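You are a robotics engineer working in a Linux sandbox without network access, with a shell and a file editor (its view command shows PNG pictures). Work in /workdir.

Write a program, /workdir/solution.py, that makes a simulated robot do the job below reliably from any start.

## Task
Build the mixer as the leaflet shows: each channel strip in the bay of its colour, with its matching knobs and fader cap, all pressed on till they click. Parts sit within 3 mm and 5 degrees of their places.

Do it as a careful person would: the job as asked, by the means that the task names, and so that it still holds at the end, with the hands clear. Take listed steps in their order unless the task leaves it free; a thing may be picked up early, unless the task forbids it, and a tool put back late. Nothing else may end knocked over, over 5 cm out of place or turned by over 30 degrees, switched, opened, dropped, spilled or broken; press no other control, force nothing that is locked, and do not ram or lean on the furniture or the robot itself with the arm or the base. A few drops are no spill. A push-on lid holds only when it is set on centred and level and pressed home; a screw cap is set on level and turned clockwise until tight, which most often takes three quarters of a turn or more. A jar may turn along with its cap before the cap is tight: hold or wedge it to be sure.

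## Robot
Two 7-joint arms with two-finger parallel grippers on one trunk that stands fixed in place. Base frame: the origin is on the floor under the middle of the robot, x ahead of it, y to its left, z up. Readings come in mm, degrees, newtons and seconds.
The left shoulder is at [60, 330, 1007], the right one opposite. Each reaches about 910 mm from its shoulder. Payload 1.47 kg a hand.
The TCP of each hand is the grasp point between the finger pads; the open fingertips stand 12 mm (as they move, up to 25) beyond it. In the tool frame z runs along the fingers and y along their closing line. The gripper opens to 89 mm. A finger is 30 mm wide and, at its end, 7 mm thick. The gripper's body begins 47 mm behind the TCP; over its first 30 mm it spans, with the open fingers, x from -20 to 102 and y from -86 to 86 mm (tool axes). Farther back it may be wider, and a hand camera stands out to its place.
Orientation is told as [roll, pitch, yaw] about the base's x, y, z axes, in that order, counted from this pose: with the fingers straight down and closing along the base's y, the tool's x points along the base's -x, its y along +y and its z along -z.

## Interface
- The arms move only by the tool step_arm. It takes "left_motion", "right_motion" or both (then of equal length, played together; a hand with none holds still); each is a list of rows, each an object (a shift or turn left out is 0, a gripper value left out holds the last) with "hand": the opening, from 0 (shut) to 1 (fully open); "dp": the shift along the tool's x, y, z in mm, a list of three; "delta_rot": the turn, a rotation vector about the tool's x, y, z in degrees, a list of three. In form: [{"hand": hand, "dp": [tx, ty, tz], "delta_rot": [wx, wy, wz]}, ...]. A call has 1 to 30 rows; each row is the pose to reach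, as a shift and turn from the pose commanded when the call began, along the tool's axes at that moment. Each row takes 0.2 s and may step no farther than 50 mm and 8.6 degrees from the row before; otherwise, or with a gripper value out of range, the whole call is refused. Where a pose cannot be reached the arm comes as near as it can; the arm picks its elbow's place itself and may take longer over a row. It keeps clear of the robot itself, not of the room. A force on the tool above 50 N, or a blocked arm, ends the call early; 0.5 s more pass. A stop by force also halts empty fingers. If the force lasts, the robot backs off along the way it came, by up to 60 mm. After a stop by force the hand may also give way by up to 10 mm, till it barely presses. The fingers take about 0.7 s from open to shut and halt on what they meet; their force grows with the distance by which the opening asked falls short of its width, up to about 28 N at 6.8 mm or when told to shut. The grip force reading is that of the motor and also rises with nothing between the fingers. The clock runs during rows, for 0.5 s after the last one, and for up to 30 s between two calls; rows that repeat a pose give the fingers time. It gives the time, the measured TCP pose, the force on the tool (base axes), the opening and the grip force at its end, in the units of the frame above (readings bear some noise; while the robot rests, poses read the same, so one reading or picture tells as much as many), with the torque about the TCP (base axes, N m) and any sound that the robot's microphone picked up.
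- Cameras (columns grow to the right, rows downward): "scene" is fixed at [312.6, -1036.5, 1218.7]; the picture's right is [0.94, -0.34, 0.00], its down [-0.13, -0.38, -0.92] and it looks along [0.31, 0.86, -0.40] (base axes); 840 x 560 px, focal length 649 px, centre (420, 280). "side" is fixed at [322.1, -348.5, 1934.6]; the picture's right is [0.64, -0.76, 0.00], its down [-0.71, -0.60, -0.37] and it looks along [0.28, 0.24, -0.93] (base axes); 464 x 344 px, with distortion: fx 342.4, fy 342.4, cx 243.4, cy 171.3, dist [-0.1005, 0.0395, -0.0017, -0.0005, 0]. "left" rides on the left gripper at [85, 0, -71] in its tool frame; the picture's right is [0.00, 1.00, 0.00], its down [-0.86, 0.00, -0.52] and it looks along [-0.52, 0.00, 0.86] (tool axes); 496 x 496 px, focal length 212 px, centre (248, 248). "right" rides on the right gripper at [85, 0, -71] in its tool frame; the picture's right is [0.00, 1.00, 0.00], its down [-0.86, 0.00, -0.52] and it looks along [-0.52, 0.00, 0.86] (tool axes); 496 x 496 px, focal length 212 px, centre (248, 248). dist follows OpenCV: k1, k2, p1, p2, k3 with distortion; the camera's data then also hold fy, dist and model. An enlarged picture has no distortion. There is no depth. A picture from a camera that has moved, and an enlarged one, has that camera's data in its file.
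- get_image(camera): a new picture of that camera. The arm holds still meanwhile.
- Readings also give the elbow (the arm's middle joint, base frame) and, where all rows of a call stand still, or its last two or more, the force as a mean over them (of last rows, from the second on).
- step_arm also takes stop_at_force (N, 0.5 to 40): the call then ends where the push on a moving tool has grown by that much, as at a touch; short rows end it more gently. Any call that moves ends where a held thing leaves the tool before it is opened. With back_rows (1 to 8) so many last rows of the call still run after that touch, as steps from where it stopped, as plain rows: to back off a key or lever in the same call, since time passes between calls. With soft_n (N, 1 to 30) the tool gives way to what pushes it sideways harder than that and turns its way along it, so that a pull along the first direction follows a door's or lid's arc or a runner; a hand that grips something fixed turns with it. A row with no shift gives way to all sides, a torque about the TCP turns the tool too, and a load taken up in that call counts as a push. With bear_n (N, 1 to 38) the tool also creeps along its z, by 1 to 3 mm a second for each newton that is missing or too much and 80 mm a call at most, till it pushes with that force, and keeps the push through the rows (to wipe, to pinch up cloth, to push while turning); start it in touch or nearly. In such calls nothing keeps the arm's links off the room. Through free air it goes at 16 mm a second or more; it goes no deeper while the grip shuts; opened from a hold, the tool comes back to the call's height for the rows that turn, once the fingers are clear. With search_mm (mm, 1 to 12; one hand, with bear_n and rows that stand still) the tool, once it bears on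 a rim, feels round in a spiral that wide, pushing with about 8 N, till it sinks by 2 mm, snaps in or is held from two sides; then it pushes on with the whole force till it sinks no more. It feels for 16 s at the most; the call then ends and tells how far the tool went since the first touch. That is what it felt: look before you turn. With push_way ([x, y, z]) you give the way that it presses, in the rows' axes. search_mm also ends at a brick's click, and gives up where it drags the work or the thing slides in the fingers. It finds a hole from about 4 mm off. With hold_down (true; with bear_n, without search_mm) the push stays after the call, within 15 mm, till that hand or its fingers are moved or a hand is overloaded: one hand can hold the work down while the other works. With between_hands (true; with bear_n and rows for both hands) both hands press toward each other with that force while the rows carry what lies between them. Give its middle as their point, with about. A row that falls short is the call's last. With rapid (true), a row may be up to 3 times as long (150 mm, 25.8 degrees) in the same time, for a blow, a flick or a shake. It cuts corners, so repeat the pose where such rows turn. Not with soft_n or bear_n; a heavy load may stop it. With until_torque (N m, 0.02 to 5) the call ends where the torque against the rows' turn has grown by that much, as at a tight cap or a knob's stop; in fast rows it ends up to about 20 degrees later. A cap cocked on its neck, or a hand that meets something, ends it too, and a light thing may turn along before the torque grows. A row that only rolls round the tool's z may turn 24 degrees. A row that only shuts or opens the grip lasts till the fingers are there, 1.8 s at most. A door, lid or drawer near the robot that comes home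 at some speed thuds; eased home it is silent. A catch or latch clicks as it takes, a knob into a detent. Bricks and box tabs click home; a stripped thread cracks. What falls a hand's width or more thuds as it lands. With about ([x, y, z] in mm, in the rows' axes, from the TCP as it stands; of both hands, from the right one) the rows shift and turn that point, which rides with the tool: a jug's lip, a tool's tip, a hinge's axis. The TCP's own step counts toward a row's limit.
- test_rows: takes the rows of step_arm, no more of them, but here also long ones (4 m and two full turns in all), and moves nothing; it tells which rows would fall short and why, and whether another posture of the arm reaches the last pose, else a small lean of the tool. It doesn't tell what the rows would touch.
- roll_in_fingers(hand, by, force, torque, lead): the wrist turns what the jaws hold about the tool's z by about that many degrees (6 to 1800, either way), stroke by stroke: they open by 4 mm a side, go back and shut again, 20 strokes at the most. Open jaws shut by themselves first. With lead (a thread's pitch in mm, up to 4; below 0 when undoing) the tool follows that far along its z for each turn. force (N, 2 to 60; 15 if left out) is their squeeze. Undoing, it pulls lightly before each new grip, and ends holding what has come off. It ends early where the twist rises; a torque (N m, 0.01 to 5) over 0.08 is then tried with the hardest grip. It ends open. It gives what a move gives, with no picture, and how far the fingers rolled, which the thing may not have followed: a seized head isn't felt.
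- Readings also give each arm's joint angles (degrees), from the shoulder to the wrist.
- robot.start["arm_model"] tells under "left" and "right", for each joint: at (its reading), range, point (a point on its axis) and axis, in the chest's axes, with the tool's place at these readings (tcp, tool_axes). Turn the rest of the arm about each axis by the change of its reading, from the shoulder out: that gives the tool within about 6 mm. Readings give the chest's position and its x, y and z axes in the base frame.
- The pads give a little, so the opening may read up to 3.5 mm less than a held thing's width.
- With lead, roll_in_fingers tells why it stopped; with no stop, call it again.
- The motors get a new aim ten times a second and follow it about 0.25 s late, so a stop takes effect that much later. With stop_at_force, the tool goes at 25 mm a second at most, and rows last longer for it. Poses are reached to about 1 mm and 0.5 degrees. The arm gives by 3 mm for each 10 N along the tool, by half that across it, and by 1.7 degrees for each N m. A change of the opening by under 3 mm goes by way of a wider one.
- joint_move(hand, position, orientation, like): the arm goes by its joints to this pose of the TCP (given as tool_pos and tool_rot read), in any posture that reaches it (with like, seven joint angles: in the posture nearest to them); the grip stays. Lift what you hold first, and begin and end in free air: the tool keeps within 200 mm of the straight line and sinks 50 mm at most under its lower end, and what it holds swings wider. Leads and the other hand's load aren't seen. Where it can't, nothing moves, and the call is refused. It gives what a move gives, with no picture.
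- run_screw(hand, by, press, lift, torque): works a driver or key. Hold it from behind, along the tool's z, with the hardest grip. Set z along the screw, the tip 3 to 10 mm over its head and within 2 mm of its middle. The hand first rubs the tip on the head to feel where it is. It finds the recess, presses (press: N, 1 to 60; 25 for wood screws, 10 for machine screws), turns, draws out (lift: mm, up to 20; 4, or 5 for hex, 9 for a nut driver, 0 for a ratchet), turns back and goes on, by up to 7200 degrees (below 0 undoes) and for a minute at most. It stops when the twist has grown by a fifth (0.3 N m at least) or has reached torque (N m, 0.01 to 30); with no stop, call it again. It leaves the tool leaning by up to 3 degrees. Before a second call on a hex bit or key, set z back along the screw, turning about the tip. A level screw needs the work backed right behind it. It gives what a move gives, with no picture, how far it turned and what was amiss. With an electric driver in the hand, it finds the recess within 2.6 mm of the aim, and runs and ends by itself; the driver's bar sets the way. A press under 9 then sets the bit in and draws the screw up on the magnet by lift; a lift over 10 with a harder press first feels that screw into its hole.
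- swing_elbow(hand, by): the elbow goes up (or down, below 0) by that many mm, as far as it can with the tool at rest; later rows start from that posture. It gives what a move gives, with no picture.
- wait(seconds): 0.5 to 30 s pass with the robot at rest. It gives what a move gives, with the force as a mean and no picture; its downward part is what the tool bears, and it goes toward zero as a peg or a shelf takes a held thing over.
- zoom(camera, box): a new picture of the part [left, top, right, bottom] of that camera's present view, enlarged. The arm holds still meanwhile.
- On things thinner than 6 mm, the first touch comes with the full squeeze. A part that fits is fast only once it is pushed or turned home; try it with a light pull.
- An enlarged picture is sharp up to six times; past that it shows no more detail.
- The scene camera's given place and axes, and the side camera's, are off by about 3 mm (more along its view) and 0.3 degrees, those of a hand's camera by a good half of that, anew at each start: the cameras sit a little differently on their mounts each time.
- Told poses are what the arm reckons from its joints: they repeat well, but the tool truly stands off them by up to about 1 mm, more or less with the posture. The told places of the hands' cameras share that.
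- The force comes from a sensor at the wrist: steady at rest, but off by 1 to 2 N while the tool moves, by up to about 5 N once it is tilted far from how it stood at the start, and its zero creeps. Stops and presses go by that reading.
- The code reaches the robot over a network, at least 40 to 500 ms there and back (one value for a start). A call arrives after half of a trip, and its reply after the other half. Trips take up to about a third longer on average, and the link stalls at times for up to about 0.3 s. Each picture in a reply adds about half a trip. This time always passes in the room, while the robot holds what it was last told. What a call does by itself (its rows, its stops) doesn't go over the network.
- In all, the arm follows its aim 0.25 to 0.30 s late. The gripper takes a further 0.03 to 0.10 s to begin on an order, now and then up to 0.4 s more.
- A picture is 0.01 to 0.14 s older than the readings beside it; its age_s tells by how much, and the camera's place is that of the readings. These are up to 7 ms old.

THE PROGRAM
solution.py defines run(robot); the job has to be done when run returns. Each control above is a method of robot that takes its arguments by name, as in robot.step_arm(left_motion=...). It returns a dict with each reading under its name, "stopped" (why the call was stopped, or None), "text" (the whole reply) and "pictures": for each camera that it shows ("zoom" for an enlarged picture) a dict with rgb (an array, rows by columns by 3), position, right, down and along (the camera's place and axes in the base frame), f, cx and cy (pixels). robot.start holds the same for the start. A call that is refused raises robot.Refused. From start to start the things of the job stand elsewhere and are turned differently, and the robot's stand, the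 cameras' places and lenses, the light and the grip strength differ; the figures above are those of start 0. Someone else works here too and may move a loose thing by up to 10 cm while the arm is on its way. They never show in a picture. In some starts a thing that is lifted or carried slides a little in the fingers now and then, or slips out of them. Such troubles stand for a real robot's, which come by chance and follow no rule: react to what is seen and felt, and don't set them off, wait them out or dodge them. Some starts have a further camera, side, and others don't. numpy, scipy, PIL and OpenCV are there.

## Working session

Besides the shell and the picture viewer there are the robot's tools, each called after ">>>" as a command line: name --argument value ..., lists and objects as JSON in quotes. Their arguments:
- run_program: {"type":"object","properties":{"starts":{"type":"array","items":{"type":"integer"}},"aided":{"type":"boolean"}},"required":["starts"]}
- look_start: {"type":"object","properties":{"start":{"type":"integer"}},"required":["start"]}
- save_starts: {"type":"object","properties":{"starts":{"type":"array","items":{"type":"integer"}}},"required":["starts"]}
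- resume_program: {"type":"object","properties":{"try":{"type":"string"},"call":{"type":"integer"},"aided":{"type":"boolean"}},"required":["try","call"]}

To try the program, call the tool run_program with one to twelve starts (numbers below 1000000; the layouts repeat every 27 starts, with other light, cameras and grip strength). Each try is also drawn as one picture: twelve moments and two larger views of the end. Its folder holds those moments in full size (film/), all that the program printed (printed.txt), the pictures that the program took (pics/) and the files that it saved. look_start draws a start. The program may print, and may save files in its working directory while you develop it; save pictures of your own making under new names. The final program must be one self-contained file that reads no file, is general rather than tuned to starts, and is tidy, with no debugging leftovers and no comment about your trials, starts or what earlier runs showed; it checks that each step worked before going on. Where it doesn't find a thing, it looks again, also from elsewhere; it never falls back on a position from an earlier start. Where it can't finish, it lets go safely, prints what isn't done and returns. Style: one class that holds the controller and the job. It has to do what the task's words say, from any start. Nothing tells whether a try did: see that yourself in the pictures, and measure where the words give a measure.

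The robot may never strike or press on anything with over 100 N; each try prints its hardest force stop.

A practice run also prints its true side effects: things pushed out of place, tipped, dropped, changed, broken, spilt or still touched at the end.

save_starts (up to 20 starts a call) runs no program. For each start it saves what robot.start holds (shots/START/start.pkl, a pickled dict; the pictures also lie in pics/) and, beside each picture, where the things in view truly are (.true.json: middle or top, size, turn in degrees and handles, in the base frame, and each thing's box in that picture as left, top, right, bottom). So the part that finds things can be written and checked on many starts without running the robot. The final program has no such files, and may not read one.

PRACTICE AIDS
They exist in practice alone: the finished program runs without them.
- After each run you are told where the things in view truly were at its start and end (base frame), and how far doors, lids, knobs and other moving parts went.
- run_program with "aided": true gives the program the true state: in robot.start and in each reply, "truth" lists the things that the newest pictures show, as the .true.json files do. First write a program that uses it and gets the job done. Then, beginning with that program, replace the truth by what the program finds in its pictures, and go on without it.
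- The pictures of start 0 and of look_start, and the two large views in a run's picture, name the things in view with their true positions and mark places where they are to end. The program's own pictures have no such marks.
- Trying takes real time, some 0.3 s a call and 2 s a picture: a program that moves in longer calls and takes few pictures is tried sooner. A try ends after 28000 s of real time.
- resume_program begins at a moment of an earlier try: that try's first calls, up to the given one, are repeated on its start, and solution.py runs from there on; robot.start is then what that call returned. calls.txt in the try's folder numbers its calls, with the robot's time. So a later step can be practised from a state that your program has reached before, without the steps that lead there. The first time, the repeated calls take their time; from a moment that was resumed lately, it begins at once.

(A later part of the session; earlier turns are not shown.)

```bash
cd /workdir; cat src/00_head.py src/10_geometry.py src/20_views.py src/30_fit.py
```

```text
"""Builds the modular mixer: strips into their bays, then rear knobs, front knobs and fader caps.

Lengths are in mm and angles in degrees. Poses are 4 x 4 matrices along the base's axes, with z
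counted from the desk's top. A part's x points to the mixer's rear when it is in its seat.
"""
import functools
import itertools
import re
from types import SimpleNamespace as Record

import cv2
import numpy as np
from scipy.optimize import least_squares, linear_sum_assignment
from scipy.spatial.transform import Rotation

# The robot.
SIDES = {'left': 1, 'right': -1}
FULL_OPENING = 88.8
WRIST_BACK, WRIST_ASIDE, WRIST_REACH = 247.0, 76.0, 638.0
POSTURE_WEIGHTS = np.array([0, 0, 1 / 60, 0, 1 / 130, 0, 1 / 150])
TOOL_DOWN = np.diag([-1.0, 1.0, -1.0])
LOOK_TILT = 31.0

# Ways for a move by the joints: their greatest change in a stage, and how far the path is bowed up.
ROUTES = ((360, 0), (100, 10), (50, 0), (35, 15), (25, 45))

# The desk: its rough height, the grid of its maps, and camera places, headings and tilts that cover it.
DESK, TRAY = 760.0, 8.0
CELL, MAP_CORNER, MAP_SHAPE = 2.0, np.array([350.0, -850.0]), (400, 850)
SURVEY = {'right': [((640, -560, 300), 0, 31), ((800, -450, 300), -10, 31), ((560, -440, 300), 40, 50),
                    ((640, -330, 300), 0, 31), ((660, -280, 320), -40, 15), ((780, -240, 300), 10, 31),
                    ((640, -90, 300), 20, 31)],
          'left': [((640, 480, 320), 0, 31), ((560, 380, 300), -40, 50), ((660, 250, 320), 0, 31),
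                   ((680, 250, 320), 40, 15), ((700, 20, 320), -20, 31)]}

# The kit. Colours are given by their range of hue and least saturation, solids by the corners of boxes.
HUES = {'red': (-12, 10, 0.42), 'yellow': (33, 62, 0.42), 'green': (95, 155, 0.2), 'blue': (208, 235, 0.3)}
COLOURS = (*HUES, 'white')
DECK, BAYS = 40.5, (84, 42, 0, -42, -84)
SOLIDS = {kind: np.array(boxes, float) for kind, boxes in {
    'knob': [((-8, -4, -8.5), (8, 4, 8.5)), ((-4, -8, -8.5), (4, 8, 8.5))],
    'cap': [((-12, -7, -6.5), (12, 7, 6.5))],
    'strip': [((-80, -20.6, 17), (80, 20.6, 20)), ((-72.5, -17, -17), (57.3, 17, 17)),
              ((55, -3, 20), (61, 3, 33)), ((18, -3, 20), (24, 3, 33)), ((-44, -1.5, 20), (-35.5, 1.5, 32))],
    'frame': [((-85, -120, -DECK), (120, 120, 2)), ((90, -108, 0), (120, 108, 20))]}.items()}
RESTING = {'knob': {(0, 0, 0): 360, (180, 0, 0): 360, (0, 90, 0): 15, (0, 25, 0): 45},
           'cap': dict.fromkeys([(0, 0, 0), (180, 0, 0), (90, 0, 0), (0, 90, 0), (0, 25, 0), (25, 0, 0)], 15)}
TOPS = {'knob': 8.5, 'cap': 6.5, 'strip': 20.0}
BODIES = {'knob': ((0, 0, 0), (8, 8, 8.5)), 'cap': ((0, 0, 0), (12, 7, 6.5)),
          'strip': ((-7, 0, 1.5), (80, 20.6, 18.5))}

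# The leaflet's steps: name and kind of the parts, their colours, and their x and z in the frame.
LEAFLET = [('strip', 'strip', ('green', 'yellow', 'red'), 7.9, -16.0),
           ('strip', 'strip', ('white', 'blue'), 7.9, -16.0),
           ('rear knob', 'knob', COLOURS, 65.9, 14.0),
           ('front knob', 'knob', COLOURS, 28.9, 14.0),
           ('fader cap', 'cap', COLOURS, -32.0, 14.0)]

# Pressing home with the fingertips: their opening, and for each push how far ahead on the part, and its force.
PUSHES = {'strip': (22, ((-10, 8), (-45, 14), (30, 14))),
          'knob': (0, ((-2, 8), (-2, 14), (0, 18))),
          'cap': (0, ((-2.5, 14), (-5, 18), (0, 22)))}

# Planning: the height from which a strip is let into its bay, and costs.
STRIP_DROP = 16.0
REGRIP, BARRED = 5.0, 30.0

# Seconds after which nothing new is begun.
TIME_LIMIT = 2400


# ---------------------------------------------------------------- geometry

def turn(vector):
    """Rotation matrix of a rotation vector in degrees."""
    return Rotation.from_rotvec(vector, degrees=True).as_matrix()


def turn_of(matrix):
    """Rotation vector, in degrees, of a rotation matrix."""
    return Rotation.from_matrix(matrix).as_rotvec(degrees=True)


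def yawed(angle):
    return turn([0, 0, angle])


def pose(place=(0, 0, 0), axes=np.eye(3)):
    result = np.eye(4)
    result[:3, :3], result[:3, 3] = axes, place
    return result


def shifted(frame, by):
    return pose(frame[:3, 3] + by, frame[:3, :3])


def raised(frame, by):
    return shifted(frame, [0, 0, by])


def apply(frame, points):
    return np.asarray(points, float) @ frame[:3, :3].T + frame[:3, 3]


def apply_each(frames, points):
    return points @ frames[:, :3, :3].transpose(0, 2, 1) + frames[:, None, :3, 3]


def unit(vector):
    return vector / np.linalg.norm(vector, axis=-1, keepdims=True)


def wrap(angle):
    return (angle + 180) % 360 - 180


def bearing(vector):
    """Direction of a vector seen from above, in degrees."""
    return np.degrees(np.arctan2(*np.asarray(vector).T[1::-1]))


def apart(a, b):
    """Distance and angle between two poses."""
    return np.linalg.norm(a[:3, 3] - b[:3, 3]), np.linalg.norm(turn_of(a[:3, :3].T @ b[:3, :3]))


def midway(a, b):
    return pose((a[:3, 3] + b[:3, 3]) / 2, a[:3, :3] @ turn(turn_of(a[:3, :3].T @ b[:3, :3]) / 2))


def aim(heading, tilt):
    """Tool axes with the camera toward heading and the fingers swung that way by tilt."""
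    return yawed(heading) @ turn([0, -tilt, 0]) @ np.diag([1.0, -1.0, -1.0])


def heading_of(tool):
    return wrap(bearing(tool[..., :3, 1]) + 90)


def box_corners(low, high):
    return np.array(list(itertools.product(*zip(low, high))), float)


def box_points(low, high, pitch):
    """A grid of points on the faces of a box."""
    axes = [np.linspace(a, b, int(np.ceil((b - a) / pitch)) + 1) for a, b in zip(low, high)]
    grid = np.stack(np.meshgrid(*axes), -1).reshape(-1, 3)
    return grid[np.any((grid == low) | (grid == high), 1)]


# ---------------------------------------------------------------- arm

def arm_chain(model, joints):
    """Tool poses, joint points and joint axes for an array of joint readings."""
    frames = np.tile(np.eye(4), (len(joints), 1, 1))
    points, axes = [], []
    for point, axis, change in zip(model.points, model.axes, (joints - model.joints).T):
        points.append(frames[:, :3, :3] @ point + frames[:, :3, 3])
        axes.append(frames[:, :3, :3] @ axis)
        step = np.tile(np.eye(4), (len(joints), 1, 1))
        step[:, :3, :3] = turn(np.outer(change, axis))
        step[:, :3, 3] = point - step[:, :3, :3] @ point
        frames = frames @ step
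    return frames @ model.tool, np.stack(points, 1), np.stack(axes, 1)


def strain(joints):
    """How far postures are from the easy one: elbow up, wrist in mid range."""
    return np.sum((joints * POSTURE_WEIGHTS) ** 2, axis=-1)


def solve(model, goals, joints, easing):
    """Joint readings that put the tool at the goals, found from given ones, and whether each gets there.

    The first easing steps also draw them toward the easy posture."""
    for step in range(easing + 10):
        tools, points, axes = arm_chain(model, joints)
        twist = np.radians(turn_of(goals[..., :3, :3] @ tools[:, :3, :3].transpose(0, 2, 1)))
        error = np.hstack([goals[..., :3, 3] - tools[:, :3, 3], 200 * twist])
        levers = np.cross(axes, tools[:, None, :3, 3] - points)
        jacobian = np.radians(np.concatenate([levers, 200 * axes], 2)).transpose(0, 2, 1)
        ease = -joints * (POSTURE_WEIGHTS / POSTURE_WEIGHTS.max()) ** 2 * (0.6 if step < easing else 0)
        wanted = error[..., None] - jacobian @ ease[..., None]
        back = jacobian.transpose(0, 2, 1)
        change = ease + (back @ np.linalg.solve(jacobian @ back + 0.02 * np.eye(6), wanted))[..., 0]
        change /= np.maximum(1, np.abs(change).max(1, keepdims=True) / 20)
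        joints = np.clip(joints + change, model.limits[:, 0] + 10, model.limits[:, 1] - 10)
    return joints, np.linalg.norm(error, axis=1) < 1


def postures(model, goal):
    """The different joint readings that put the tool at goal, the least strained first."""
    out = bearing(goal[:3, 3] - model.points[0]) * model.axes[0][2]
    seeds = [[out, 25, 0, 100, forearm, 40, wrist] for forearm in (-100, 0, 100) for wrist in (-120, 0, 120)]
    joints, reached = solve(model, goal, np.array(seeds, float), 35)
    found = []
    for posture in sorted(joints[reached], key=strain):
        if all(np.abs(posture - other).max() > 20 for other in found):
            found.append(posture)
    return found


def route(model, start, end, stride, arch):
    """Postures from start to end, about stride apart, with the tool on a line that is bowed up by arch."""
    shares = np.linspace(0, 1, int(np.abs(end - start).max() // stride) + 2)[:, None]
    stages = start + shares * (end - start)
    tools = arm_chain(model, stages)[0]
    tools[:, :3, 3] = np.linspace(*tools[[0, -1], :3, 3], len(tools)) + np.sin(np.pi * shares) * [0, 0, arch]
    return solve(model, tools, stages, 0)[0]


def glide(model, start, goal, step, turn_step=8.0):
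    """Poses on the straight way from start to goal, turning on the side away from the wrist's stop."""
    headings = []
    for tool in (start, goal):
        outward = bearing(tool[:3, 3] - model.points[0])
        headings.append(outward + wrap(heading_of(tool) - outward))
    swing = headings[1] - headings[0]
    if apart(start, goal)[1] < 20:
        swing = wrap(swing)
    rest = turn_of(yawed(-swing) @ goal[:3, :3] @ start[:3, :3].T)
    way = goal[:3, 3] - start[:3, 3]
    count = int(np.ceil(max(np.linalg.norm(way) / step,
                            (abs(swing) + np.linalg.norm(rest)) / turn_step, 0.5)))
    return [pose(start[:3, 3] + way * t, yawed(swing * t) @ turn(rest * t) @ start[:3, :3])
            for t in np.arange(1, count + 1) / count]


# ---------------------------------------------------------------- gripper

def fingertip(opening):
    """How far the fingertips stand beyond the TCP."""
    return np.interp(opening, [0, 14, 41, 65, FULL_OPENING], [24.8, 25, 23.5, 19.5, 12.5])


def gripper_boxes(opening):
    """Pads, fingers, links, body and camera as (low, high) corners in the tool frame."""
    half, tip = opening / 2, fingertip(opening)
    side = [((-16, half, tip - 40), (16, half + 6.5, tip)),
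            ((-9, half + 6, tip - 40), (9, half + 12, tip - 11)),
            ((-14, half + 2, -50), (14, half + 17, tip - 40)),
            ((-7, half + 10, -60), (7, half + 33, tip - 50)),
            ((-7, half + 25, -80), (7, half + 44, -40))]
    mirrored = [((a[0], -b[1], a[2]), (b[0], -a[1], b[2])) for a, b in side]
    return side + mirrored + [((-24, -50, -90), (24, 50, -47)), ((-48, -20, -112), (-24, 20, -76)),
                              ((-45, -50, -260), (45, 50, -110)), ((70, -20, -95), (103, 20, -58))]


@functools.cache
def gripper_points(opening):
    """Points spread over the gripper, closely on the fingers, in the tool frame."""
    return np.vstack([box_points(low, high, 5 if high[2] > -10 else 14 if low[2] > -200 else 40)
                      for low, high in gripper_boxes(opening)])


@functools.cache
def solid_points(kind, pitch):
    return np.vstack([box_points(low, high, pitch) for low, high in SOLIDS[kind]])


# ---------------------------------------------------------------- pictures

def lens_of(picture):
    return pose(picture['position'], np.column_stack([picture[k] for k in ('right', 'down', 'along')]))


def project(view, points):
    local = (np.asarray(points, float) - view.lens[:3, 3]) @ view.lens[:3, :3]
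    return local[..., :2] / np.maximum(local[..., 2:], 1) * view.f + view.centre


def rays(view, pixels):
    flat = (np.asarray(pixels, float) - view.centre) / view.f
    return unit(np.concatenate([flat, np.ones_like(flat[..., :1])], -1) @ view.lens[:3, :3].T)


def hidden(eye, points, boxes):
    """Whether one of the boxes lies between the eye and each point."""
    way = points - eye + 1e-9
    result = np.zeros(way.shape[:-1], bool)
    for low, high in boxes:
        first, second = (low - eye) / way, (high - eye) / way
        enter, leave = np.minimum(first, second).max(-1), np.maximum(first, second).min(-1)
        result |= (enter < leave) & (enter < 0.997) & (enter > 0)
    return result


def behind_gripper(view, points, margin):
    boxes = [(np.subtract(low, margin), np.add(high, margin)) for low, high in gripper_boxes(view.opening)]
    inward = np.linalg.inv(view.tool)
    return hidden(apply(inward, view.lens[:3, 3]), apply(inward, points), boxes[:11])


def unblocked(view):
    """Mask of the pixels that the gripper does not cover."""
    height, width = view.rgb.shape[:2]
    pixels = np.stack(np.meshgrid(np.arange(2, width, 4), np.arange(2, height, 4)), -1)
    free = ~behind_gripper(view, view.lens[:3, 3] + 400 * rays(view, pixels), 3)
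    return cv2.resize(free.astype(np.uint8), (width, height), interpolation=cv2.INTER_NEAREST)


def calibrate(views):
    """Correction of the camera's told pose, and the desk's level, from points that several views show."""
    sift = cv2.SIFT_create(1500, contrastThreshold=0.015)
    features = [sift.detectAndCompute(cv2.cvtColor(view.rgb, cv2.COLOR_RGB2GRAY), unblocked(view))
                for view in views]
    sights = []
    for first, second in itertools.combinations(range(len(views)), 2):
        for best, other in cv2.BFMatcher().knnMatch(features[first][1], features[second][1], 2):
            if best.distance < 0.75 * other.distance:
                sights.append([(index, *features[index][0][key].pt)
                               for index, key in ((first, best.queryIdx), (second, best.trainIdx))])
    sights = np.array(sights)
    lenses = np.array([view.lens for view in views])[sights[..., 0].astype(int)]
    flat = (sights[..., 1:] - 0.25 - views[0].centre) / views[0].f
    local = unit(np.concatenate([flat, np.ones_like(flat[..., :1])], -1))

    def meet(change):
        moved = lenses @ pose(change[:3], turn(change[3:]))
        ways = np.einsum('nkij,nkj->nki', moved[..., :3, :3], local)
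        normal, base = np.cross(ways[:, 0], ways[:, 1]), moved[:, 1, :3, 3] - moved[:, 0, :3, 3]
        spread = np.linalg.norm(normal, axis=1) + 1e-9
        depth = np.sum(np.cross(base, ways[:, 1]) * normal, 1) / spread ** 2
        miss = np.sum(normal * base, 1) / spread / np.maximum(depth, 100) * views[0].f
        return miss, moved[:, 0, :3, 3] + depth[:, None] * ways[:, 0], (spread > 0.15) & (depth > 100)

    def residuals(change, on_desk):
        miss, points, _ = meet(change)
        softened = 0.4 * np.sign(miss) * np.sqrt(np.log1p((miss / 0.4) ** 2))
        level = points[on_desk, 2].mean() if np.any(on_desk) else 0
        return np.r_[softened[usable], change / np.repeat([4, 0.3], 3), level / 0.7]

    miss, _, usable = meet(np.zeros(6))
    usable &= np.abs(miss) < 6
    change, on_desk = np.zeros(6), []
    for _ in range(2):
        change = least_squares(residuals, change, args=(on_desk,)).x
        miss, points, _ = meet(change)
        on_desk = usable & (np.abs(miss) < 0.7) & (np.abs(points[:, 1]) < 450) & (np.abs(points[:, 2]) < 12)
        level = commonest(points[on_desk, 2], 2) if on_desk.any() else 0.0
        on_desk &= np.abs(points[:, 2] - level) < 3
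    return pose(change[:3], turn(change[3:])), level


def commonest(values, width):
    """The middle of the densest cluster of values."""
    near = np.abs(values[:, None] - values[::5]) < width
    return np.median(values[near[:, near.sum(0).argmax()]])


def disc(radius):
    return cv2.getStructuringElement(cv2.MORPH_ELLIPSE, (2 * int(radius) + 1,) * 2)


def hsv_of(rgb):
    hue, saturation, value = cv2.split(cv2.cvtColor(rgb.astype(np.float32) / 255, cv2.COLOR_RGB2HSV))
    return (hue + 60) % 360 - 60, saturation, value


def likeness(view, colour):
    """How much each pixel looks like a part's colour, from 0 to 1."""
    smooth = cv2.GaussianBlur(view.rgb, (0, 0), 0.8)
    hue, saturation, value = hsv_of(smooth)
    if colour not in HUES:
        brightness = np.log((smooth.min(2) / 255 + 0.02) / np.median(value[view.free > 0]))
        return np.clip((brightness + 0.5) / 1.5, 0, 1) * np.clip((0.33 - saturation) / 0.12, 0, 1)
    low, high, least = HUES[colour]
    return np.clip(np.minimum(hue - low, high - hue) / 4 + 0.5, 0, 1) * np.clip(3 * saturation / least - 2, 0, 1)


# ---------------------------------------------------------------- maps of the desk

def cell_of(points):
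    """Row and column of the map cells under points."""
    cells = np.rint((np.asarray(points)[..., :2] - MAP_CORNER) / CELL).astype(int)
    return tuple(np.moveaxis(np.clip(cells, 0, np.subtract(MAP_SHAPE, 1)), -1, 0))


def place_of(rows, columns):
    return np.stack([rows, columns], -1) * CELL + MAP_CORNER


def from_above(view, image, height):
    """An image of the view, laid on the map as it would lie on a level plane."""
    plane = np.array([[0, CELL, MAP_CORNER[0]], [CELL, 0, MAP_CORNER[1]], [0, 0, height], [0, 0, 1]])
    camera = np.array([[view.f, 0, view.centre[0]], [0, view.f, view.centre[1]], [0, 0, 1]])
    return cv2.warpPerspective(image, camera @ np.linalg.inv(view.lens)[:3] @ plane, MAP_SHAPE[::-1],
                               flags=cv2.INTER_LINEAR | cv2.WARP_INVERSE_MAP)


def votes(views, images, height):
    """For each map cell at a height: the sum of the views' images there, and how many views show it."""
    total = sum(from_above(view, np.dstack([image * view.free, view.free]).astype(np.float32), height)
                for view, image in zip(views, images))
    return total[..., 0], total[..., 1]


def blobs(views, colour, height, widths, lengths):
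    """Patches of a colour and size at a height, with how clearly each stands out from around it."""
    total, seen = votes(views, [likeness(view, colour) for view in views], height)
    share = cv2.GaussianBlur(total / np.maximum(seen, 1.5), (0, 0), widths[0] / 6 / CELL)
    found = []
    for level in np.arange(0.2, 0.9, 0.05):
        count, labels, stats, _ = cv2.connectedComponentsWithStats((share > level).astype(np.uint8))
        for label in np.flatnonzero(stats[:, cv2.CC_STAT_AREA] * CELL ** 2 > 0.7 * widths[0] * lengths[0])[1:]:
            left, top, columns, rows, area = stats[label]
            places = place_of(*np.nonzero(labels[top:top + rows, left:left + columns] == label))
            spread, axes = np.linalg.eigh(np.cov(places.T))
            width, length = np.sqrt(12 * np.abs(spread))
            if not (widths[0] < width < widths[1] and lengths[0] < length < lengths[1]
                    and area * CELL ** 2 > 0.75 * width * length):
                continue
            place = np.append(places.mean(0) + np.array([top, left]) * CELL, height)
            same = [blob for blob in found if np.linalg.norm(blob.place - place) < lengths[1] / 3]
            if same:
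                same[0].clarity += 1
            else:
                found.append(Record(colour=colour, place=place, yaw=bearing(axes[:, 1]), clarity=1))
    return found


# ---------------------------------------------------------------- models made of edges

def line(start, end, first, second, count, weight=1.0, inner=0.4):
    """Samples of a straight edge between two faces: point, direction, both normals, two weights.

    weight counts where the edge is an outline, inner where both of its faces are seen."""
    start, end = np.array(start, float), np.array(end, float)
    steps = (np.arange(count) + 0.5) / count
    return [(*(start + t * (end - start)), *unit(end - start), *first, *second, weight, inner) for t in steps]


def rectangle(low, high, z, counts, up=1, flat=False, **weights):
    """A level rectangle: the rim of a box's top or bottom, or if flat a marking on it."""
    corners = [(low[0], low[1], z), (high[0], low[1], z), (high[0], high[1], z), (low[0], high[1], z)]
    sides = [(0, -1, 0), (1, 0, 0), (0, 1, 0), (-1, 0, 0)]
    return [sample for k in range(4) for sample in
            line(corners[k], corners[(k + 1) % 4], (0, 0, up), (0, 0, up) if flat else sides[k],
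                 counts[k % 2], **weights)]


def uprights(low, high, count):
    """The four upright edges of a box."""
    return [sample for (x, a), (y, b) in itertools.product(((low[0], -1), (high[0], 1)), ((low[1], -1), (high[1], 1)))
            for sample in line((x, y, low[2]), (x, y, high[2]), (a, 0, 0), (0, b, 0), count)]


def slope(around, rise):
    """Normal of a round face, at an angle around its axis and an angle above the level."""
    return yawed(around) @ turn([0, -rise, 0])[:, 0]


def ring(radius, z, below, above, **weights):
    return [sample for around in range(0, 360, 15) for sample in
            line(yawed(around) @ (radius, -1, z), yawed(around) @ (radius, 1, z),
                 slope(around, below), slope(around, above), 1, **weights)]


def flank(low, high, count):
    """Outline samples of a cone's side, from one (radius, height) to another."""
    rise = bearing([high[1] - low[1], low[0] - high[0]])
    return [sample for around in range(0, 360, 15) for sample in
            line(yawed(around) @ (low[0], 0, low[1]), yawed(around) @ (high[0], 0, high[1]),
                 slope(around - 7.5, rise), slope(around + 7.5, rise), count, inner=0)]


def make_model(samples, boxes=()):
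    table = np.array(samples, float)
    return Record(points=table[:, :3], directions=table[:, 3:6], first=table[:, 6:9], second=table[:, 9:12],
                  outline=table[:, 12], inner=table[:, 13], boxes=[np.array(box, float) for box in boxes])


def knob_model():
    return make_model(ring(3.2, -8.5, -90, -90) + ring(8.45, -8.5, -90, 0) + flank((7.95, -4), (7.5, 7.7), 5)
                      + ring(7.5, 7.7, 2, 50, inner=0) + ring(7.03, 8.6, 50, 90, inner=0.8)
                      + rectangle((1.5, -0.65), (6.5, 0.65), 8.7, (5, 0), flat=True, inner=1.2))


def cap_model():
    body = (-11.95, -6.95, -6.5), (11.95, 6.95, 3.5)
    return make_model(rectangle(*body, -6.5, (8, 5), up=-1) + uprights(*body, 4)
                      + rectangle((-11.5, -6.5), (11.5, 6.5), 6.35, (8, 5), inner=0.6)
                      + rectangle((-0.65, -5.8), (0.65, 5.8), 6.5, (0, 5), flat=True, inner=1.2)
                      + rectangle((-4.5, -1.8), (4.5, 1.8), -6.5, (4, 2), up=-1, flat=True, inner=0.6))


def fader_scale(x, y, z):
    """The slot and the ticks on a plate whose top has its middle at x, y, z."""
    samples = rectangle((x - 64.2, y - 1.7), (x - 5, y + 1.7), z, (8, 1), flat=True, inner=1)
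    for tick, aside in itertools.product(x - 6.65 - 8 * np.arange(8), (y - 9, y + 9)):
        samples += rectangle((tick - 0.48, aside - 3), (tick + 0.48, aside + 3), z, (0, 1), flat=True, inner=0.6)
    return samples


def strip_model():
    plate, body = ((-80, -20.6, 17), (80, 20.6, 20)), ((-72.5, -17, -17), (57.3, 17, 17))
    return make_model(rectangle(*plate, 20, (20, 8), inner=0.7) + rectangle(*plate, 17, (20, 8), up=-1, inner=0.2)
                      + rectangle((-71.7, -16.2), (56.5, 16.2), -16.2, (12, 6), up=-1, weight=0.6, inner=0.2)
                      + uprights((-72.5, -17, -14), (57.3, 17, 15), 5) + fader_scale(0, 0, 20), [plate, body])


def frame_model(empty):
    """The bays' labels, the rims of the empty bays and the plates in the others."""
    samples = []
    for side, is_empty in zip(BAYS, empty):
        samples += rectangle((91.95, side - 18.7), (101.35, side + 18.7), 18.8, (2, 5), flat=True, inner=1)
        if is_empty:
            samples += rectangle((-65.7, side - 17.65), (65.7, side + 17.65), 0, (10, 4), flat=True, inner=1)
        else:
            samples += rectangle((-72.1, side - 20.45), (87.9, side + 20.45), 4, (10, 4), flat=True, inner=1)
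            samples += fader_scale(7.9, side, 4)
    return make_model(samples)


MODELS = {'knob': knob_model(), 'cap': cap_model(), 'strip': strip_model()}


# ---------------------------------------------------------------- fitting

def edge_image(view, colour):
    """Edge strength by direction (two layers, at double angle) and likeness to a colour."""
    level = cv2.GaussianBlur(np.log(view.rgb.astype(np.float32) + 20), (0, 0), 1.0)
    across, down = (cv2.Sobel(level, -1, *order) / 8 for order in ((1, 0), (0, 1)))
    return np.dstack([np.sum(across ** 2 - down ** 2, 2), np.sum(2 * across * down, 2),
                      likeness(view, colour)]).astype(np.float32)


def sample_image(image, pixels):
    pixels = pixels.astype(np.float32)
    return np.concatenate([cv2.remap(image, pixels[k:k + 30000], None, cv2.INTER_LINEAR,
                                     borderMode=cv2.BORDER_REPLICATE) for k in range(0, len(pixels), 30000)])


def match_edges(model, poses, view, image, reach, coloured, blockers):
    """For each pose and sample: its lever, the direction across it, its weight, and the best edge near it."""
    axes, eye = poses[:, :3, :3].transpose(0, 2, 1), view.lens[:3, 3]
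    levers = model.points @ axes
    points = levers + poses[:, None, :3, 3]
    own_eye = np.einsum('kij,kj->ki', axes, eye - poses[:, :3, 3])[:, None]
    facing = [np.sum(unit(own_eye - model.points) * normal, -1) for normal in (model.first, model.second)]
    outline = (facing[0] > 0) ^ (facing[1] > 0)
    weights = np.where(outline, model.outline, model.inner * np.clip(np.minimum(*facing) / 0.3, 0, 1))
    pixels = project(view, points)
    weights *= np.all((pixels > 3) & (pixels < np.array(image.shape[1::-1]) - 4), -1)
    weights *= ~hidden(own_eye, model.points, [(low + 1, high - 1) for low, high in model.boxes])
    across = unit(np.cross(points - eye, model.directions @ axes))
    across *= np.where(np.sum(across * ((model.first + model.second) @ axes), -1) < 0, -1, 1)[..., None]
    shown = np.nonzero(weights)
    covered = behind_gripper(view, points[shown], 0.7)
    for frame, boxes in blockers:
        covered |= hidden(apply(np.linalg.inv(frame), eye), apply(np.linalg.inv(frame), points[shown]), boxes)
    weights[shown] *= ~covered
    shown = np.nonzero(weights)
    offsets, strengths = np.zeros((2, *weights.shape))
    if len(shown[0]):
        per_mm = project(view, points[shown] + across[shown]) - pixels[shown]
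        scale = np.median(np.linalg.norm(per_mm, axis=1))
        step = np.clip(reach * scale / 10, 0.7, 2.5) / scale
        gap = int(np.ceil(2.5 / scale / step))
        steps = step * np.arange(-int(reach / step) - gap, int(reach / step) + gap + 1)
        profile = sample_image(image, pixels[shown][:, None] + steps[:, None] * per_mm[:, None])
        along = project(view, points[shown] + (model.directions @ axes)[shown]) - pixels[shown]
        double = 2 * np.arctan2(along[:, 1:], along[:, :1]).astype(np.float32)
        energy = np.maximum(-profile[..., 0] * np.cos(double) - profile[..., 1] * np.sin(double), 1e-9)
        before, middle, after = (energy[:, gap + k:len(steps) - gap + k] for k in (-1, 0, 1))
        strength = middle / (np.hypot(profile[..., 0], profile[..., 1])[:, gap:-gap] + 0.0005)
        strength *= (middle >= before) & (middle >= after)
        if coloured:
            fall = np.clip(2 * (profile[:, :-2 * gap, 2] - profile[:, 2 * gap:, 2]), 0, 1)
            strength = np.where(outline[shown][:, None], np.sqrt(strength) * (0.4 + 0.6 * fall), strength)
        best = np.arange(len(strength)), np.argmax(strength / (1 + (steps[gap:-gap] / reach) ** 2), 1)
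        a, b, c = (np.sqrt(values[best]) for values in (before, middle, after))
        offsets[shown] = steps[gap:-gap][best[1]] + step * np.clip((c - a) / (4 * b - 2 * a - 2 * c + 1e-9), -0.5, 0.5)
        strengths[shown] = strength[best]
    return levers, across, weights, offsets, strengths


def fit(model, views, guesses, spread, reach, colour=None, axes=np.eye(3), blockers=()):
    """The pose, near one of the guesses, at which a model's edges lie best on the pictures' edges.

    spread tells how far the guesses may be off, along and about the axes. Returns the pose with
    its quality (the share of the edges that were found) and score (found less missing)."""
    images = [edge_image(view, colour) for view in views]
    guesses = np.array(guesses).reshape(-1, 4, 4)
    poses = guesses.copy()
    both = np.kron(np.eye(2), axes)
    prior = both @ np.diag(np.append(spread[:3], np.radians(spread[3:])) ** -2.0) @ both.T
    pixel = np.median([np.linalg.norm(view.lens[:3, 3] - poses[0, :3, 3]) / view.f for view in views])
    reaches = np.maximum([*np.geomspace(reach, 0.9, 7), 0.8, 0.8], 2 * pixel)
    for done, reach in enumerate(reaches, 1):
        matches = [match_edges(model, poses, view, image, reach, colour, blockers)
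                   for view, image in zip(views, images)]
        levers, across, weights, offsets, strengths = (np.concatenate(part, 1) for part in zip(*matches))
        found = weights * strengths / (1 + (2 * offsets / reach) ** 2)
        scores = np.sum(found - 0.4 * weights, 1)
        if done == len(reaches):
            best = scores.argmax()
            return Record(pose=poses[best], score=scores[best] / len(views),
                          quality=found[best].sum() / max(weights[best].sum(), 10))
        trust = found / (1 + (2 * offsets / reach) ** 2) / (0.5 * reach) ** 2
        rows = np.concatenate([across, np.cross(levers, across)], -1)
        drift = np.hstack([poses[:, :3, 3] - guesses[:, :3, 3],
                           np.radians(turn_of(poses[:, :3, :3] @ guesses[:, :3, :3].transpose(0, 2, 1)))])
        weighted = (rows * trust[..., None]).transpose(0, 2, 1)
        change = np.linalg.solve(weighted @ rows + prior, weighted @ offsets[..., None] - prior @ drift[..., None])
        poses[:, :3, 3] += change[:, :3, 0]
        poses[:, :3, :3] = turn(np.degrees(change[:, 3:, 0])) @ poses[:, :3, :3]
        if done > 1:
            keep = np.argsort(-scores)[:max(6, len(poses) // 3)]
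            poses, guesses = poses[keep], guesses[keep]
```

```bash
cd /workdir; cat src/40_find.py src/50_plan.py
```

```text
# ---------------------------------------------------------------- finding things

def find_frame(views, empty):
    """The frame's pose, guessed from patches that look like its labels, or None."""
    labels = [blob for colour in HUES for blob in blobs(views, colour, DECK + 19, (5, 16), (28, 46))]
    guesses = [pose(blob.place, yawed(blob.yaw % 180 - 90)) @ pose([-96.75, -side, -19])
               for blob in labels for side in BAYS]
    if not guesses:
        return None
    found = fit(frame_model(empty), views, guesses, [5, 5, 3, 0.3, 0.3, 6], 7)
    return found if found.quality > 0.45 else None


def colour_share(views, colour, points):
    """How much the points look like a colour in the views, on average."""
    total, seen = np.sum([cv2.remap(np.dstack([likeness(view, colour) * view.free, view.free]).astype(np.float32),
                                    project(view, points)[None].astype(np.float32), None, cv2.INTER_LINEAR)[0]
                          for view in views], (0, 1))
    return total / max(seen, 1)


def read_labels(views, frame):
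    """The colour of each bay."""
    table = [[colour_share(views, colour, apply(frame, [(96.75, side + y, 19) for y in (-12, -6, 0, 6, 12)]))
              for colour in COLOURS] for side in BAYS]
    return [COLOURS[k] for k in linear_sum_assignment(table, maximize=True)[1]]


def patch_centre(views, colour, near):
    """The middle of the small patch of a colour that the views agree on, near a place."""
    across = np.arange(-30, 31, 1.5)
    offsets = np.stack(np.meshgrid(across, across, np.arange(-6, 13, 2)), -1).reshape(-1, 3)
    scores = []
    for view in views:
        scale, image = view.f / np.linalg.norm(near - view.lens[:3, 3]), likeness(view, colour).astype(np.float32)
        image = cv2.GaussianBlur(image, (0, 0), 6 * scale) - cv2.GaussianBlur(image, (0, 0), 12 * scale)
        scores.append(sample_image(image, project(view, near + offsets)[:, None])[:, 0].clip(0))
    return near + offsets[np.argmax(np.prod(scores, 0) * np.exp(-np.sum(offsets ** 2, 1) / 30 ** 2))]


def turned_all_round(frame, step):
    return [frame @ pose(axes=yawed(angle)) for angle in range(0, 360, step)]


def scattered(frame, by):
    return [shifted(frame, (x, y, 0)) for x, y in itertools.product((-by, 0, by), repeat=2)]


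def measure_strip(views, colour, near, blockers):
    """The fit of a strip that stands, leans or lies about along the x of a pose."""
    match = functools.partial(fit, MODELS['strip'], views, colour=colour, blockers=blockers)
    level = pose(near[:3, 3], yawed(bearing(near[:3, 0])))
    tips = [(0, 0, 0), (0, 8, 0), (0, -8, 0), (20, 0, 0), (-20, 0, 0), (85, 0, 0), (-85, 0, 0)]
    shifts = list(itertools.product((-8, 8), (-8, 0, 8), (-5, 5)))
    fits = [match([level @ pose(shift, yawed(yaw) @ turn(tip)) for shift in shifts], [15, 15, 10, 15, 15, 15], 14)
            for tip in tips for yaw in (0, 180)]
    best = max(fits, key=lambda found: found.score)
    guesses = [scattered(turned, 2) for turned in turned_all_round(best.pose, 180)]
    return Record(kind='strip', **vars(match(guesses, [4] * 6, 4)))


def lying_about(kind, centre, coarse=1):
    """Poses of a knob or cap in all the ways in which it may rest around a centre."""
    return [turned @ pose(axes=turn(tip)) for tip, step in RESTING[kind].items()
            for turned in turned_all_round(pose(centre), step * coarse)]


def measure_small(views, colour, near, blockers):
    """The fit of a knob or of a cap, whichever is better, in any posture near a pose.

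    Its colour, if that sets it off, leads to the part; the last fit goes by edges alone."""
    if colour:
        centres = patch_centre(views, colour, near[:3, 3]) + [(0, 0, -4), (0, 0, 1)]
    else:
        centres = near[:3, 3] + [(0, 0, 0), (-7, 0, -2), (7, 0, -2), (0, -7, -2), (0, 7, -2)]
    fits = []
    for kind in RESTING:
        match = functools.partial(fit, MODELS[kind], views, blockers=blockers)
        rough = match([lying_about(kind, centre) for centre in centres], [5, 5, 6, 25, 25, 25], 6, colour)
        rough = match([rough.pose, *lying_about(kind, rough.pose[:3, 3])], [3, 3, 3, 25, 25, 25], 4, colour)
        for flip in (0, 180):
            found = match(rough.pose @ pose(axes=turn([flip, 0, 0])), [3, 3, 3, 25, 25, 25], 3, colour)
            found = match(turned_all_round(found.pose, 10 if kind == 'knob' else 360), [1, 1, 1, 8, 8, 15], 1)
            fits.append(Record(kind=kind, **vars(found)))
    return max(fits, key=lambda found: found.score)


def scan_plate(views, kind, strip, taken):
    """The best fit of a knob or cap anywhere on a strip's plate, away from the places that are taken."""
    fits = []
    for x in range(-72, 80, 7):
        centres = [apply(strip, (x, y, 28)) for y in range(-21, 22, 7)]
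        guesses = [lying_about(kind, centre, 2) for centre in centres
                   if all(np.linalg.norm(centre - place) > 13 for place in taken)]
        fits.append(fit(MODELS[kind], views, guesses, [4, 4, 3, 12, 12, 15], 4))
    return max(fits, key=lambda found: found.score)


def measure_held(view, part, expected):
    """The fit of a part in the fingers, where it may have slid a little; a knob may have turned, a strip tipped."""
    match, axes = functools.partial(fit, MODELS[part.kind], [view]), view.tool[:3, :3]
    colour = part.colour if part.kind == 'strip' else None
    guesses = [shifted(expected, axes @ (x, y, 0)) for x in (-4, -2, 0, 2, 4) for y in (-2, 0, 2)]
    steady = match(guesses, [3, 3, 2, 0.7, 0.7, 2], 3, colour)
    if part.kind == 'knob':
        return match([steady.pose @ pose(axes=yawed(angle)) for angle in range(-24, 25, 4)], [1, 1, 1, 0.7, 0.7, 8], 1)
    if part.kind == 'cap':
        return steady
    guesses = [pose(expected[:3, 3] + axes @ (x, 0, z), turn(axes[:, 1] * angle) @ expected[:3, :3])
               for x, z, angle in itertools.product((-8, -4, 0, 4, 8), (-4, 0, 4, 8), range(-20, 21, 10))]
    tipped = match(guesses, [4, 3, 4, 2, 8, 2], 4, colour, axes)
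    return tipped if tipped.score > steady.score + 3 else steady


def covers(thing, place, margin=0):
    """Whether a place lies within a thing's outline, seen from above."""
    corners = apply(thing.pose, np.vstack([box_corners(*box) for box in SOLIDS[thing.kind]]))
    return cv2.pointPolygonTest(cv2.convexHull(corners[:, :2].astype(np.float32)), place[:2].tolist(), True) > -margin


def rests_in(part, seat):
    """Whether a part sits in a seat, though not yet down in it."""
    own = np.linalg.inv(seat) @ part.pose
    along = {'strip': own[0, 0], 'cap': abs(own[0, 0]), 'knob': 1}[part.kind]
    return np.linalg.norm(own[:2, 3]) < 3.5 and own[2, 3] < TOPS[part.kind] + 2 and min(own[2, 2], along) > 0.97


def without_parts(view, parts):
    """The view with the pixels of known things masked out."""
    free = view.free.copy()
    for part in parts:
        corners = apply(part.pose, np.vstack([box_corners(low - 2, high + 2) for low, high in SOLIDS[part.kind]]))
        if np.all(apply(np.linalg.inv(view.lens), corners)[:, 2] > 50):
            cv2.fillConvexPoly(free, cv2.convexHull(project(view, corners).astype(np.int32)), 0)
    return Record(**{**vars(view), 'free': free})


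def surface_masks(view):
    """Pixels that show the desk or a tray, and those that show a tray's grey mat."""
    hue, saturation, value = hsv_of(cv2.GaussianBlur(view.rgb, (0, 0), 0.8))
    value /= np.median(value[view.free > 0])
    wood = (hue > 0) & (hue < 38) & (saturation < 0.6) & (saturation * value < 0.9) & (value > 0.35)
    grey = (saturation < 0.25) & (value > 0.5) & (value < 1.8)
    either = cv2.morphologyEx((wood | grey).astype(np.uint8), cv2.MORPH_CLOSE, disc(1))
    either = cv2.morphologyEx(either | 1 - view.free, cv2.MORPH_OPEN, disc(5)) > 0
    return either, grey & (saturation < 0.16)


def outline_on_map(places):
    """The map cells within the hull of places."""
    rows, columns = cell_of(places)
    hull = cv2.convexHull(np.column_stack([columns, rows]).astype(np.int32))
    return cv2.fillConvexPoly(np.zeros(MAP_SHAPE, np.uint8), hull, 1)


def stamped(heights, parts):
    """A height map with parts set into it."""
    heights = heights.copy()
    for part in parts:
        points = apply(part.pose, solid_points(part.kind, 1.4))
        np.maximum.at(heights, cell_of(points), points[:, 2].astype(np.float32))
    return heights


def keep_out(frame):
    """Heights of the leaflet that leans behind the frame, and of walls around the work area."""
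    x, y = np.moveaxis(place_of(*np.indices(MAP_SHAPE)), -1, 0)
    behind, aside = x - frame[0, 3], y - frame[1, 3]
    leaflet = np.clip(2.7 * (behind - 150), 0, 300) * (np.abs(aside) < 290)
    return np.where((behind > 260) | (np.abs(y) > 840), 300, leaflet).astype(np.float32)


def map_clutter(views, parts, front):
    """Heights of the trays and of what stands on the desk: space is free where views look through it."""
    views = [without_parts(view, parts) for view in views]
    surfaces, mats = zip(*map(surface_masks, views))
    heights, standing = np.zeros(MAP_SHAPE, np.float32), np.ones(MAP_SHAPE, bool)
    standing[:cell_of([front, 0])[0]] = False
    for height in range(12, 72, 6):
        through, seen = votes(views, surfaces, height)
        standing &= (through < np.minimum(1.5, 0.4 * seen)) & (seen > 1.5)
        heights[standing] = height + 4
    heights = cv2.morphologyEx(heights, cv2.MORPH_OPEN, disc(2))
    shaded = cv2.dilate(stamped(np.zeros_like(heights), parts), disc(24 / CELL)) > 0
    count, labels = cv2.connectedComponents((heights > 0).astype(np.uint8))
    for label in range(1, count):
        if shaded[labels == label].mean() > 0.8:
            heights[labels == label] = 0
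    heights = cv2.morphologyEx(heights, cv2.MORPH_CLOSE, disc(10))
    inside, seen = votes(views, mats, TRAY)
    mat = cv2.morphologyEx(((inside > 0.5 * seen) & (heights == 0)).astype(np.uint8), cv2.MORPH_OPEN, disc(5))
    mat |= cv2.morphologyEx(mat, cv2.MORPH_CLOSE, np.ones((1, 90), np.uint8)) & (inside >= 0.2 * seen)
    for contour in cv2.findContours(mat, cv2.RETR_EXTERNAL, cv2.CHAIN_APPROX_SIMPLE)[0]:
        if cv2.contourArea(contour) * CELL ** 2 > 8000:
            middle, size, angle = cv2.minAreaRect(contour)
            tray = outline_on_map(place_of(*cv2.boxPoints((middle, np.add(size, 12 / CELL), angle)).T[::-1]))
            heights = np.maximum(heights, np.float32(TRAY) * tray)
    return cv2.dilate(heights, disc(1))


# ---------------------------------------------------------------- planning

def resting_axes(kind, frame):
    """Axes, in a part's own frame, with z toward the side that is up and, if it lies, x toward its foot."""
    up = frame[2, :3]
    if kind == 'knob' and abs(up[2]) < 0.71:
        top = unit(up * [1, 1, 0])
    else:
        top = np.sign(up) * np.eye(3)[np.abs(up).argmax()]
    ahead = [0, 1, 0] if top[2] else [0, 0, -1]
    return np.column_stack([ahead, np.cross(top, ahead), top])


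def make_grip(axes, corner, tilt, width, play, cost, swing=0):
    """A grip, in the part's frame, with the pads' lowest corner at corner; swing is how far it tips the part."""
    tool = axes @ aim(0, tilt)
    place = corner - tool @ [-np.copysign(16, tilt), 0, fingertip(width)]
    return Record(tool=pose(place, tool), width=width, opening=round(width + play), cost=cost, swing=swing)


def plain_grips(kind, rest):
    """Grips from above on a part that rests so."""
    middle, half = BODIES[kind]
    grips = []
    for heading in range(0, 360, 15 if kind == 'knob' and rest[2, 2] else 90):
        axes = rest @ yawed(heading)
        _, across, up = np.sqrt(axes.T ** 2 @ np.square(half))
        round_sides = kind == 'knob' and abs(axes[2, 0]) > 0.5
        for tilt, lift, play in itertools.product((-30, -15, 0, 15, 30, 38, 45, 52, 60), (0, 3, 6), (12, 6)):
            if 2 * across < FULL_OPENING - 12 and not (round_sides and lift):
                back = np.copysign(1, tilt) * np.interp(abs(tilt), [0, 15, 30, 45, 60], [16, 9, 3.5, 0, -3.5])
                corner = middle + axes @ [-back, 0, max(-up, up - 17) + 3.5 + lift]
                cost = abs(tilt - 30) / 40 + (tilt < 0) + (tilt > 45) + (2.5 * lift / min(up, 8.5)) ** 2 + 3 * (play < 12)
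                grips.append(make_grip(axes, corner, tilt, 2 * across, play, cost))
    return grips


def tipping_grips(kind, rest):
    """Grips from the top's side with which a lying part is swung up until it falls on its foot.

    A strip is taken by its fader lever and front shaft for that."""
    if kind == 'strip':
        return [make_grip(rest, [-10, 0, 0] + rest @ [-47, 0, -19.7], 38, 68, 12, 0, 75)] if rest[1, 2] else []
    _, across, up = np.sqrt(rest.T ** 2 @ np.square(BODIES[kind][1]))
    return [make_grip(rest, rest @ [-1, 0, 3.5 - up], 55, 2 * across, 12, 0, 70)]


def ramp(value, easy, limit):
    excess = np.clip((value - easy) / (limit - easy), 0, None)
    return 1.5 * excess ** 2 + BARRED * (excess > 1)


def reach_cost(arm, tools):
    """Cost of tool poses for an arm: its stretch, a twisted wrist, reaching across the body, and past failures."""
    cost = 0
    for rise in (0, 90):
        way = tools[:, :3, 3] + [0, 0, rise] - WRIST_BACK * tools[:, :3, 2] - arm.points[0]
        along = np.sum(way * tools[:, :3, 2], 1)
        across = np.linalg.norm(np.cross(way, tools[:, :3, 2]), axis=1) - WRIST_ASIDE
        cost = np.maximum(cost, ramp(np.hypot(along, across), 580, WRIST_REACH))
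    for failed in arm.failed:
        near = np.linalg.norm(tools[:, :3, 3] - failed[:3, 3], axis=1) < 25
        cost = cost + 4 * (near & (np.sum(tools[:, :3, :3] * failed[:3, :3], (1, 2)) > 2.95))
    crossing = np.maximum(-arm.side * tools[:, 1, 3], -arm.side * (way[:, 1] + arm.points[0][1]))
    return cost + ramp(np.abs(wrap(heading_of(tools) - bearing(way))), 80, 140) + ramp(crossing, 60, 260)


def widened(heights):
    """A height map in layers: what is surely solid, then the map with ever wider margins."""
    return np.dstack([0.75 * cv2.erode(heights, disc(4 / CELL)),
                      *(cv2.dilate(heights, disc(margin / CELL)) for margin in (0, 4, 10))])


def clearance(layers, tools, points):
    """How high points of the tool stay over each layer, for each of the tool poses."""
    points = apply_each(tools, points)
    return np.min(points[..., 2:] - layers[cell_of(points)], 1)


def grip_costs(arms, layers, grips, poses):
    """Costs of holding a part at poses, by grip, arm and pose."""
    table = np.zeros((len(grips), len(arms), len(poses)))
    for costs, grip in zip(table, grips):
        tools = poses @ grip.tool
        costs += [reach_cost(arm, tools) for arm in arms]
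        near = costs.min(0) < 3 * BARRED
        gaps = clearance(layers, tools[near], gripper_points(grip.opening))
        costs[:, near] += np.clip((2 - gaps) / 2, 0, 1) @ [BARRED, 8, 4, 0.8] + np.clip(-gaps[:, 1], 0, 20) / 5
    return table


def free_spots(heights, kind, area, random):
    """Level places within an area, on the desk or a tray, with room for a part that lies along their y."""
    half = (27, 86) if kind == 'strip' else (26, 26)
    footprint = box_points((-half[0], -half[1], 0), (half[0], half[1], 0), 6)
    spots = np.tile(np.eye(4), (20000, 1, 1))
    spots[:, :2, 3] = random.uniform(*area, (len(spots), 2))
    spots[:, :3, :3] = turn(np.outer(random.uniform(0, 360, len(spots)), [0, 0, 1]))
    points = apply_each(spots, footprint)
    under = heights[cell_of(points)]
    spots[:, 2, 3] = under.max(1)
    free = (np.ptp(under, axis=1) == 0) & (spots[:, 2, 3] <= TRAY) & (points[..., 0].min(1) > area[0][0])
    return spots[free][:200]


def set_down(kind, rest, grip, spots):
    """A part's poses at the spots: where it is let go, and where it then comes to rest."""
    poses = []
    for swing in (grip.swing, 90 * bool(grip.swing)):
        tipped = pose(axes=turn([0, swing, 0]) @ rest.T)
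        poses.append(spots @ raised(tipped, -apply(tipped, solid_points(kind, 5))[:, 2].min()))
    return poses


def plan_move(part, seats, arms, layers, spots):
    """The cheapest next move of a part: into its seat, or to a spot from which that is easier; or None.

    seats are the poses that count as seated. The plan names the arm, the grip and the seat or spot."""
    def priced(grips, poses):
        return grip_costs(arms, layers, grips, poses) + np.array([grip.cost for grip in grips])[:, None, None]

    def best_few(grips, costs):
        order = np.argsort(costs.min((1, 2)))[:30]
        return [grips[k] for k in order], costs[order].min(2, keepdims=True)

    def cheapest(grips, costs, goals, into_seat):
        grip, arm, goal = np.unravel_index(costs.argmin(), costs.shape)
        return Record(part=part, rest=rest, grip=grips[grip], arm=arms[arm], goal=goals[goal],
                      into_seat=into_seat, cost=costs.min())

    rest = resting_axes(part.kind, part.pose)
    upright = rest[2, 2] > 0
    plain, tipping = plain_grips(part.kind, rest), [] if upright else tipping_grips(part.kind, rest)
    mounting = plain if upright else plain_grips(part.kind, resting_axes(part.kind, pose()))
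    seating = grip_costs(arms, layers, mounting, np.array([raised(seat, STRIP_DROP * (part.kind == 'strip'))
                                                           for seat in seats]))
    seating += np.array([5.0 * (part.kind == 'cap' and grip.width > 20) for grip in mounting])[:, None, None]
    plans = []
    if upright:
        plans.append(cheapest(plain, priced(plain, part.pose[None]) + seating, seats, True))
    if len(spots) and not (plans and plans[0].cost < REGRIP):
        mounting, seating = best_few(mounting, seating + np.array([grip.cost for grip in mounting])[:, None, None])
        for grips in filter(None, (plain, tipping)):
            grips, taking = best_few(grips, priced(grips, part.pose[None]))
            released, landed = set_down(part.kind, rest, grips[0], spots)
            costs = taking + grip_costs(arms, layers, grips, released)
            if landed[0, 2, 2] > 0.5:
                after = (grip_costs(arms, layers, mounting, landed) + seating).min((0, 1))
            else:
                after = 2 * REGRIP + (0 if grips[0].swing or not tipping else priced(tipping, landed).min((0, 1)))
            after = np.minimum(after, BARRED / 2 + np.log1p(after))
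            carry = np.linalg.norm(spots[:, :3, 3] - part.pose[:3, 3], axis=1) / 300
            plans.append(cheapest(grips, np.where(costs < BARRED, costs + after + carry + REGRIP, np.inf),
                                  spots, False))
    plans = [plan for plan in plans if plan.cost < (BARRED if plan.into_seat else np.inf)]
    return min(plans, key=lambda plan: plan.cost, default=None)
```

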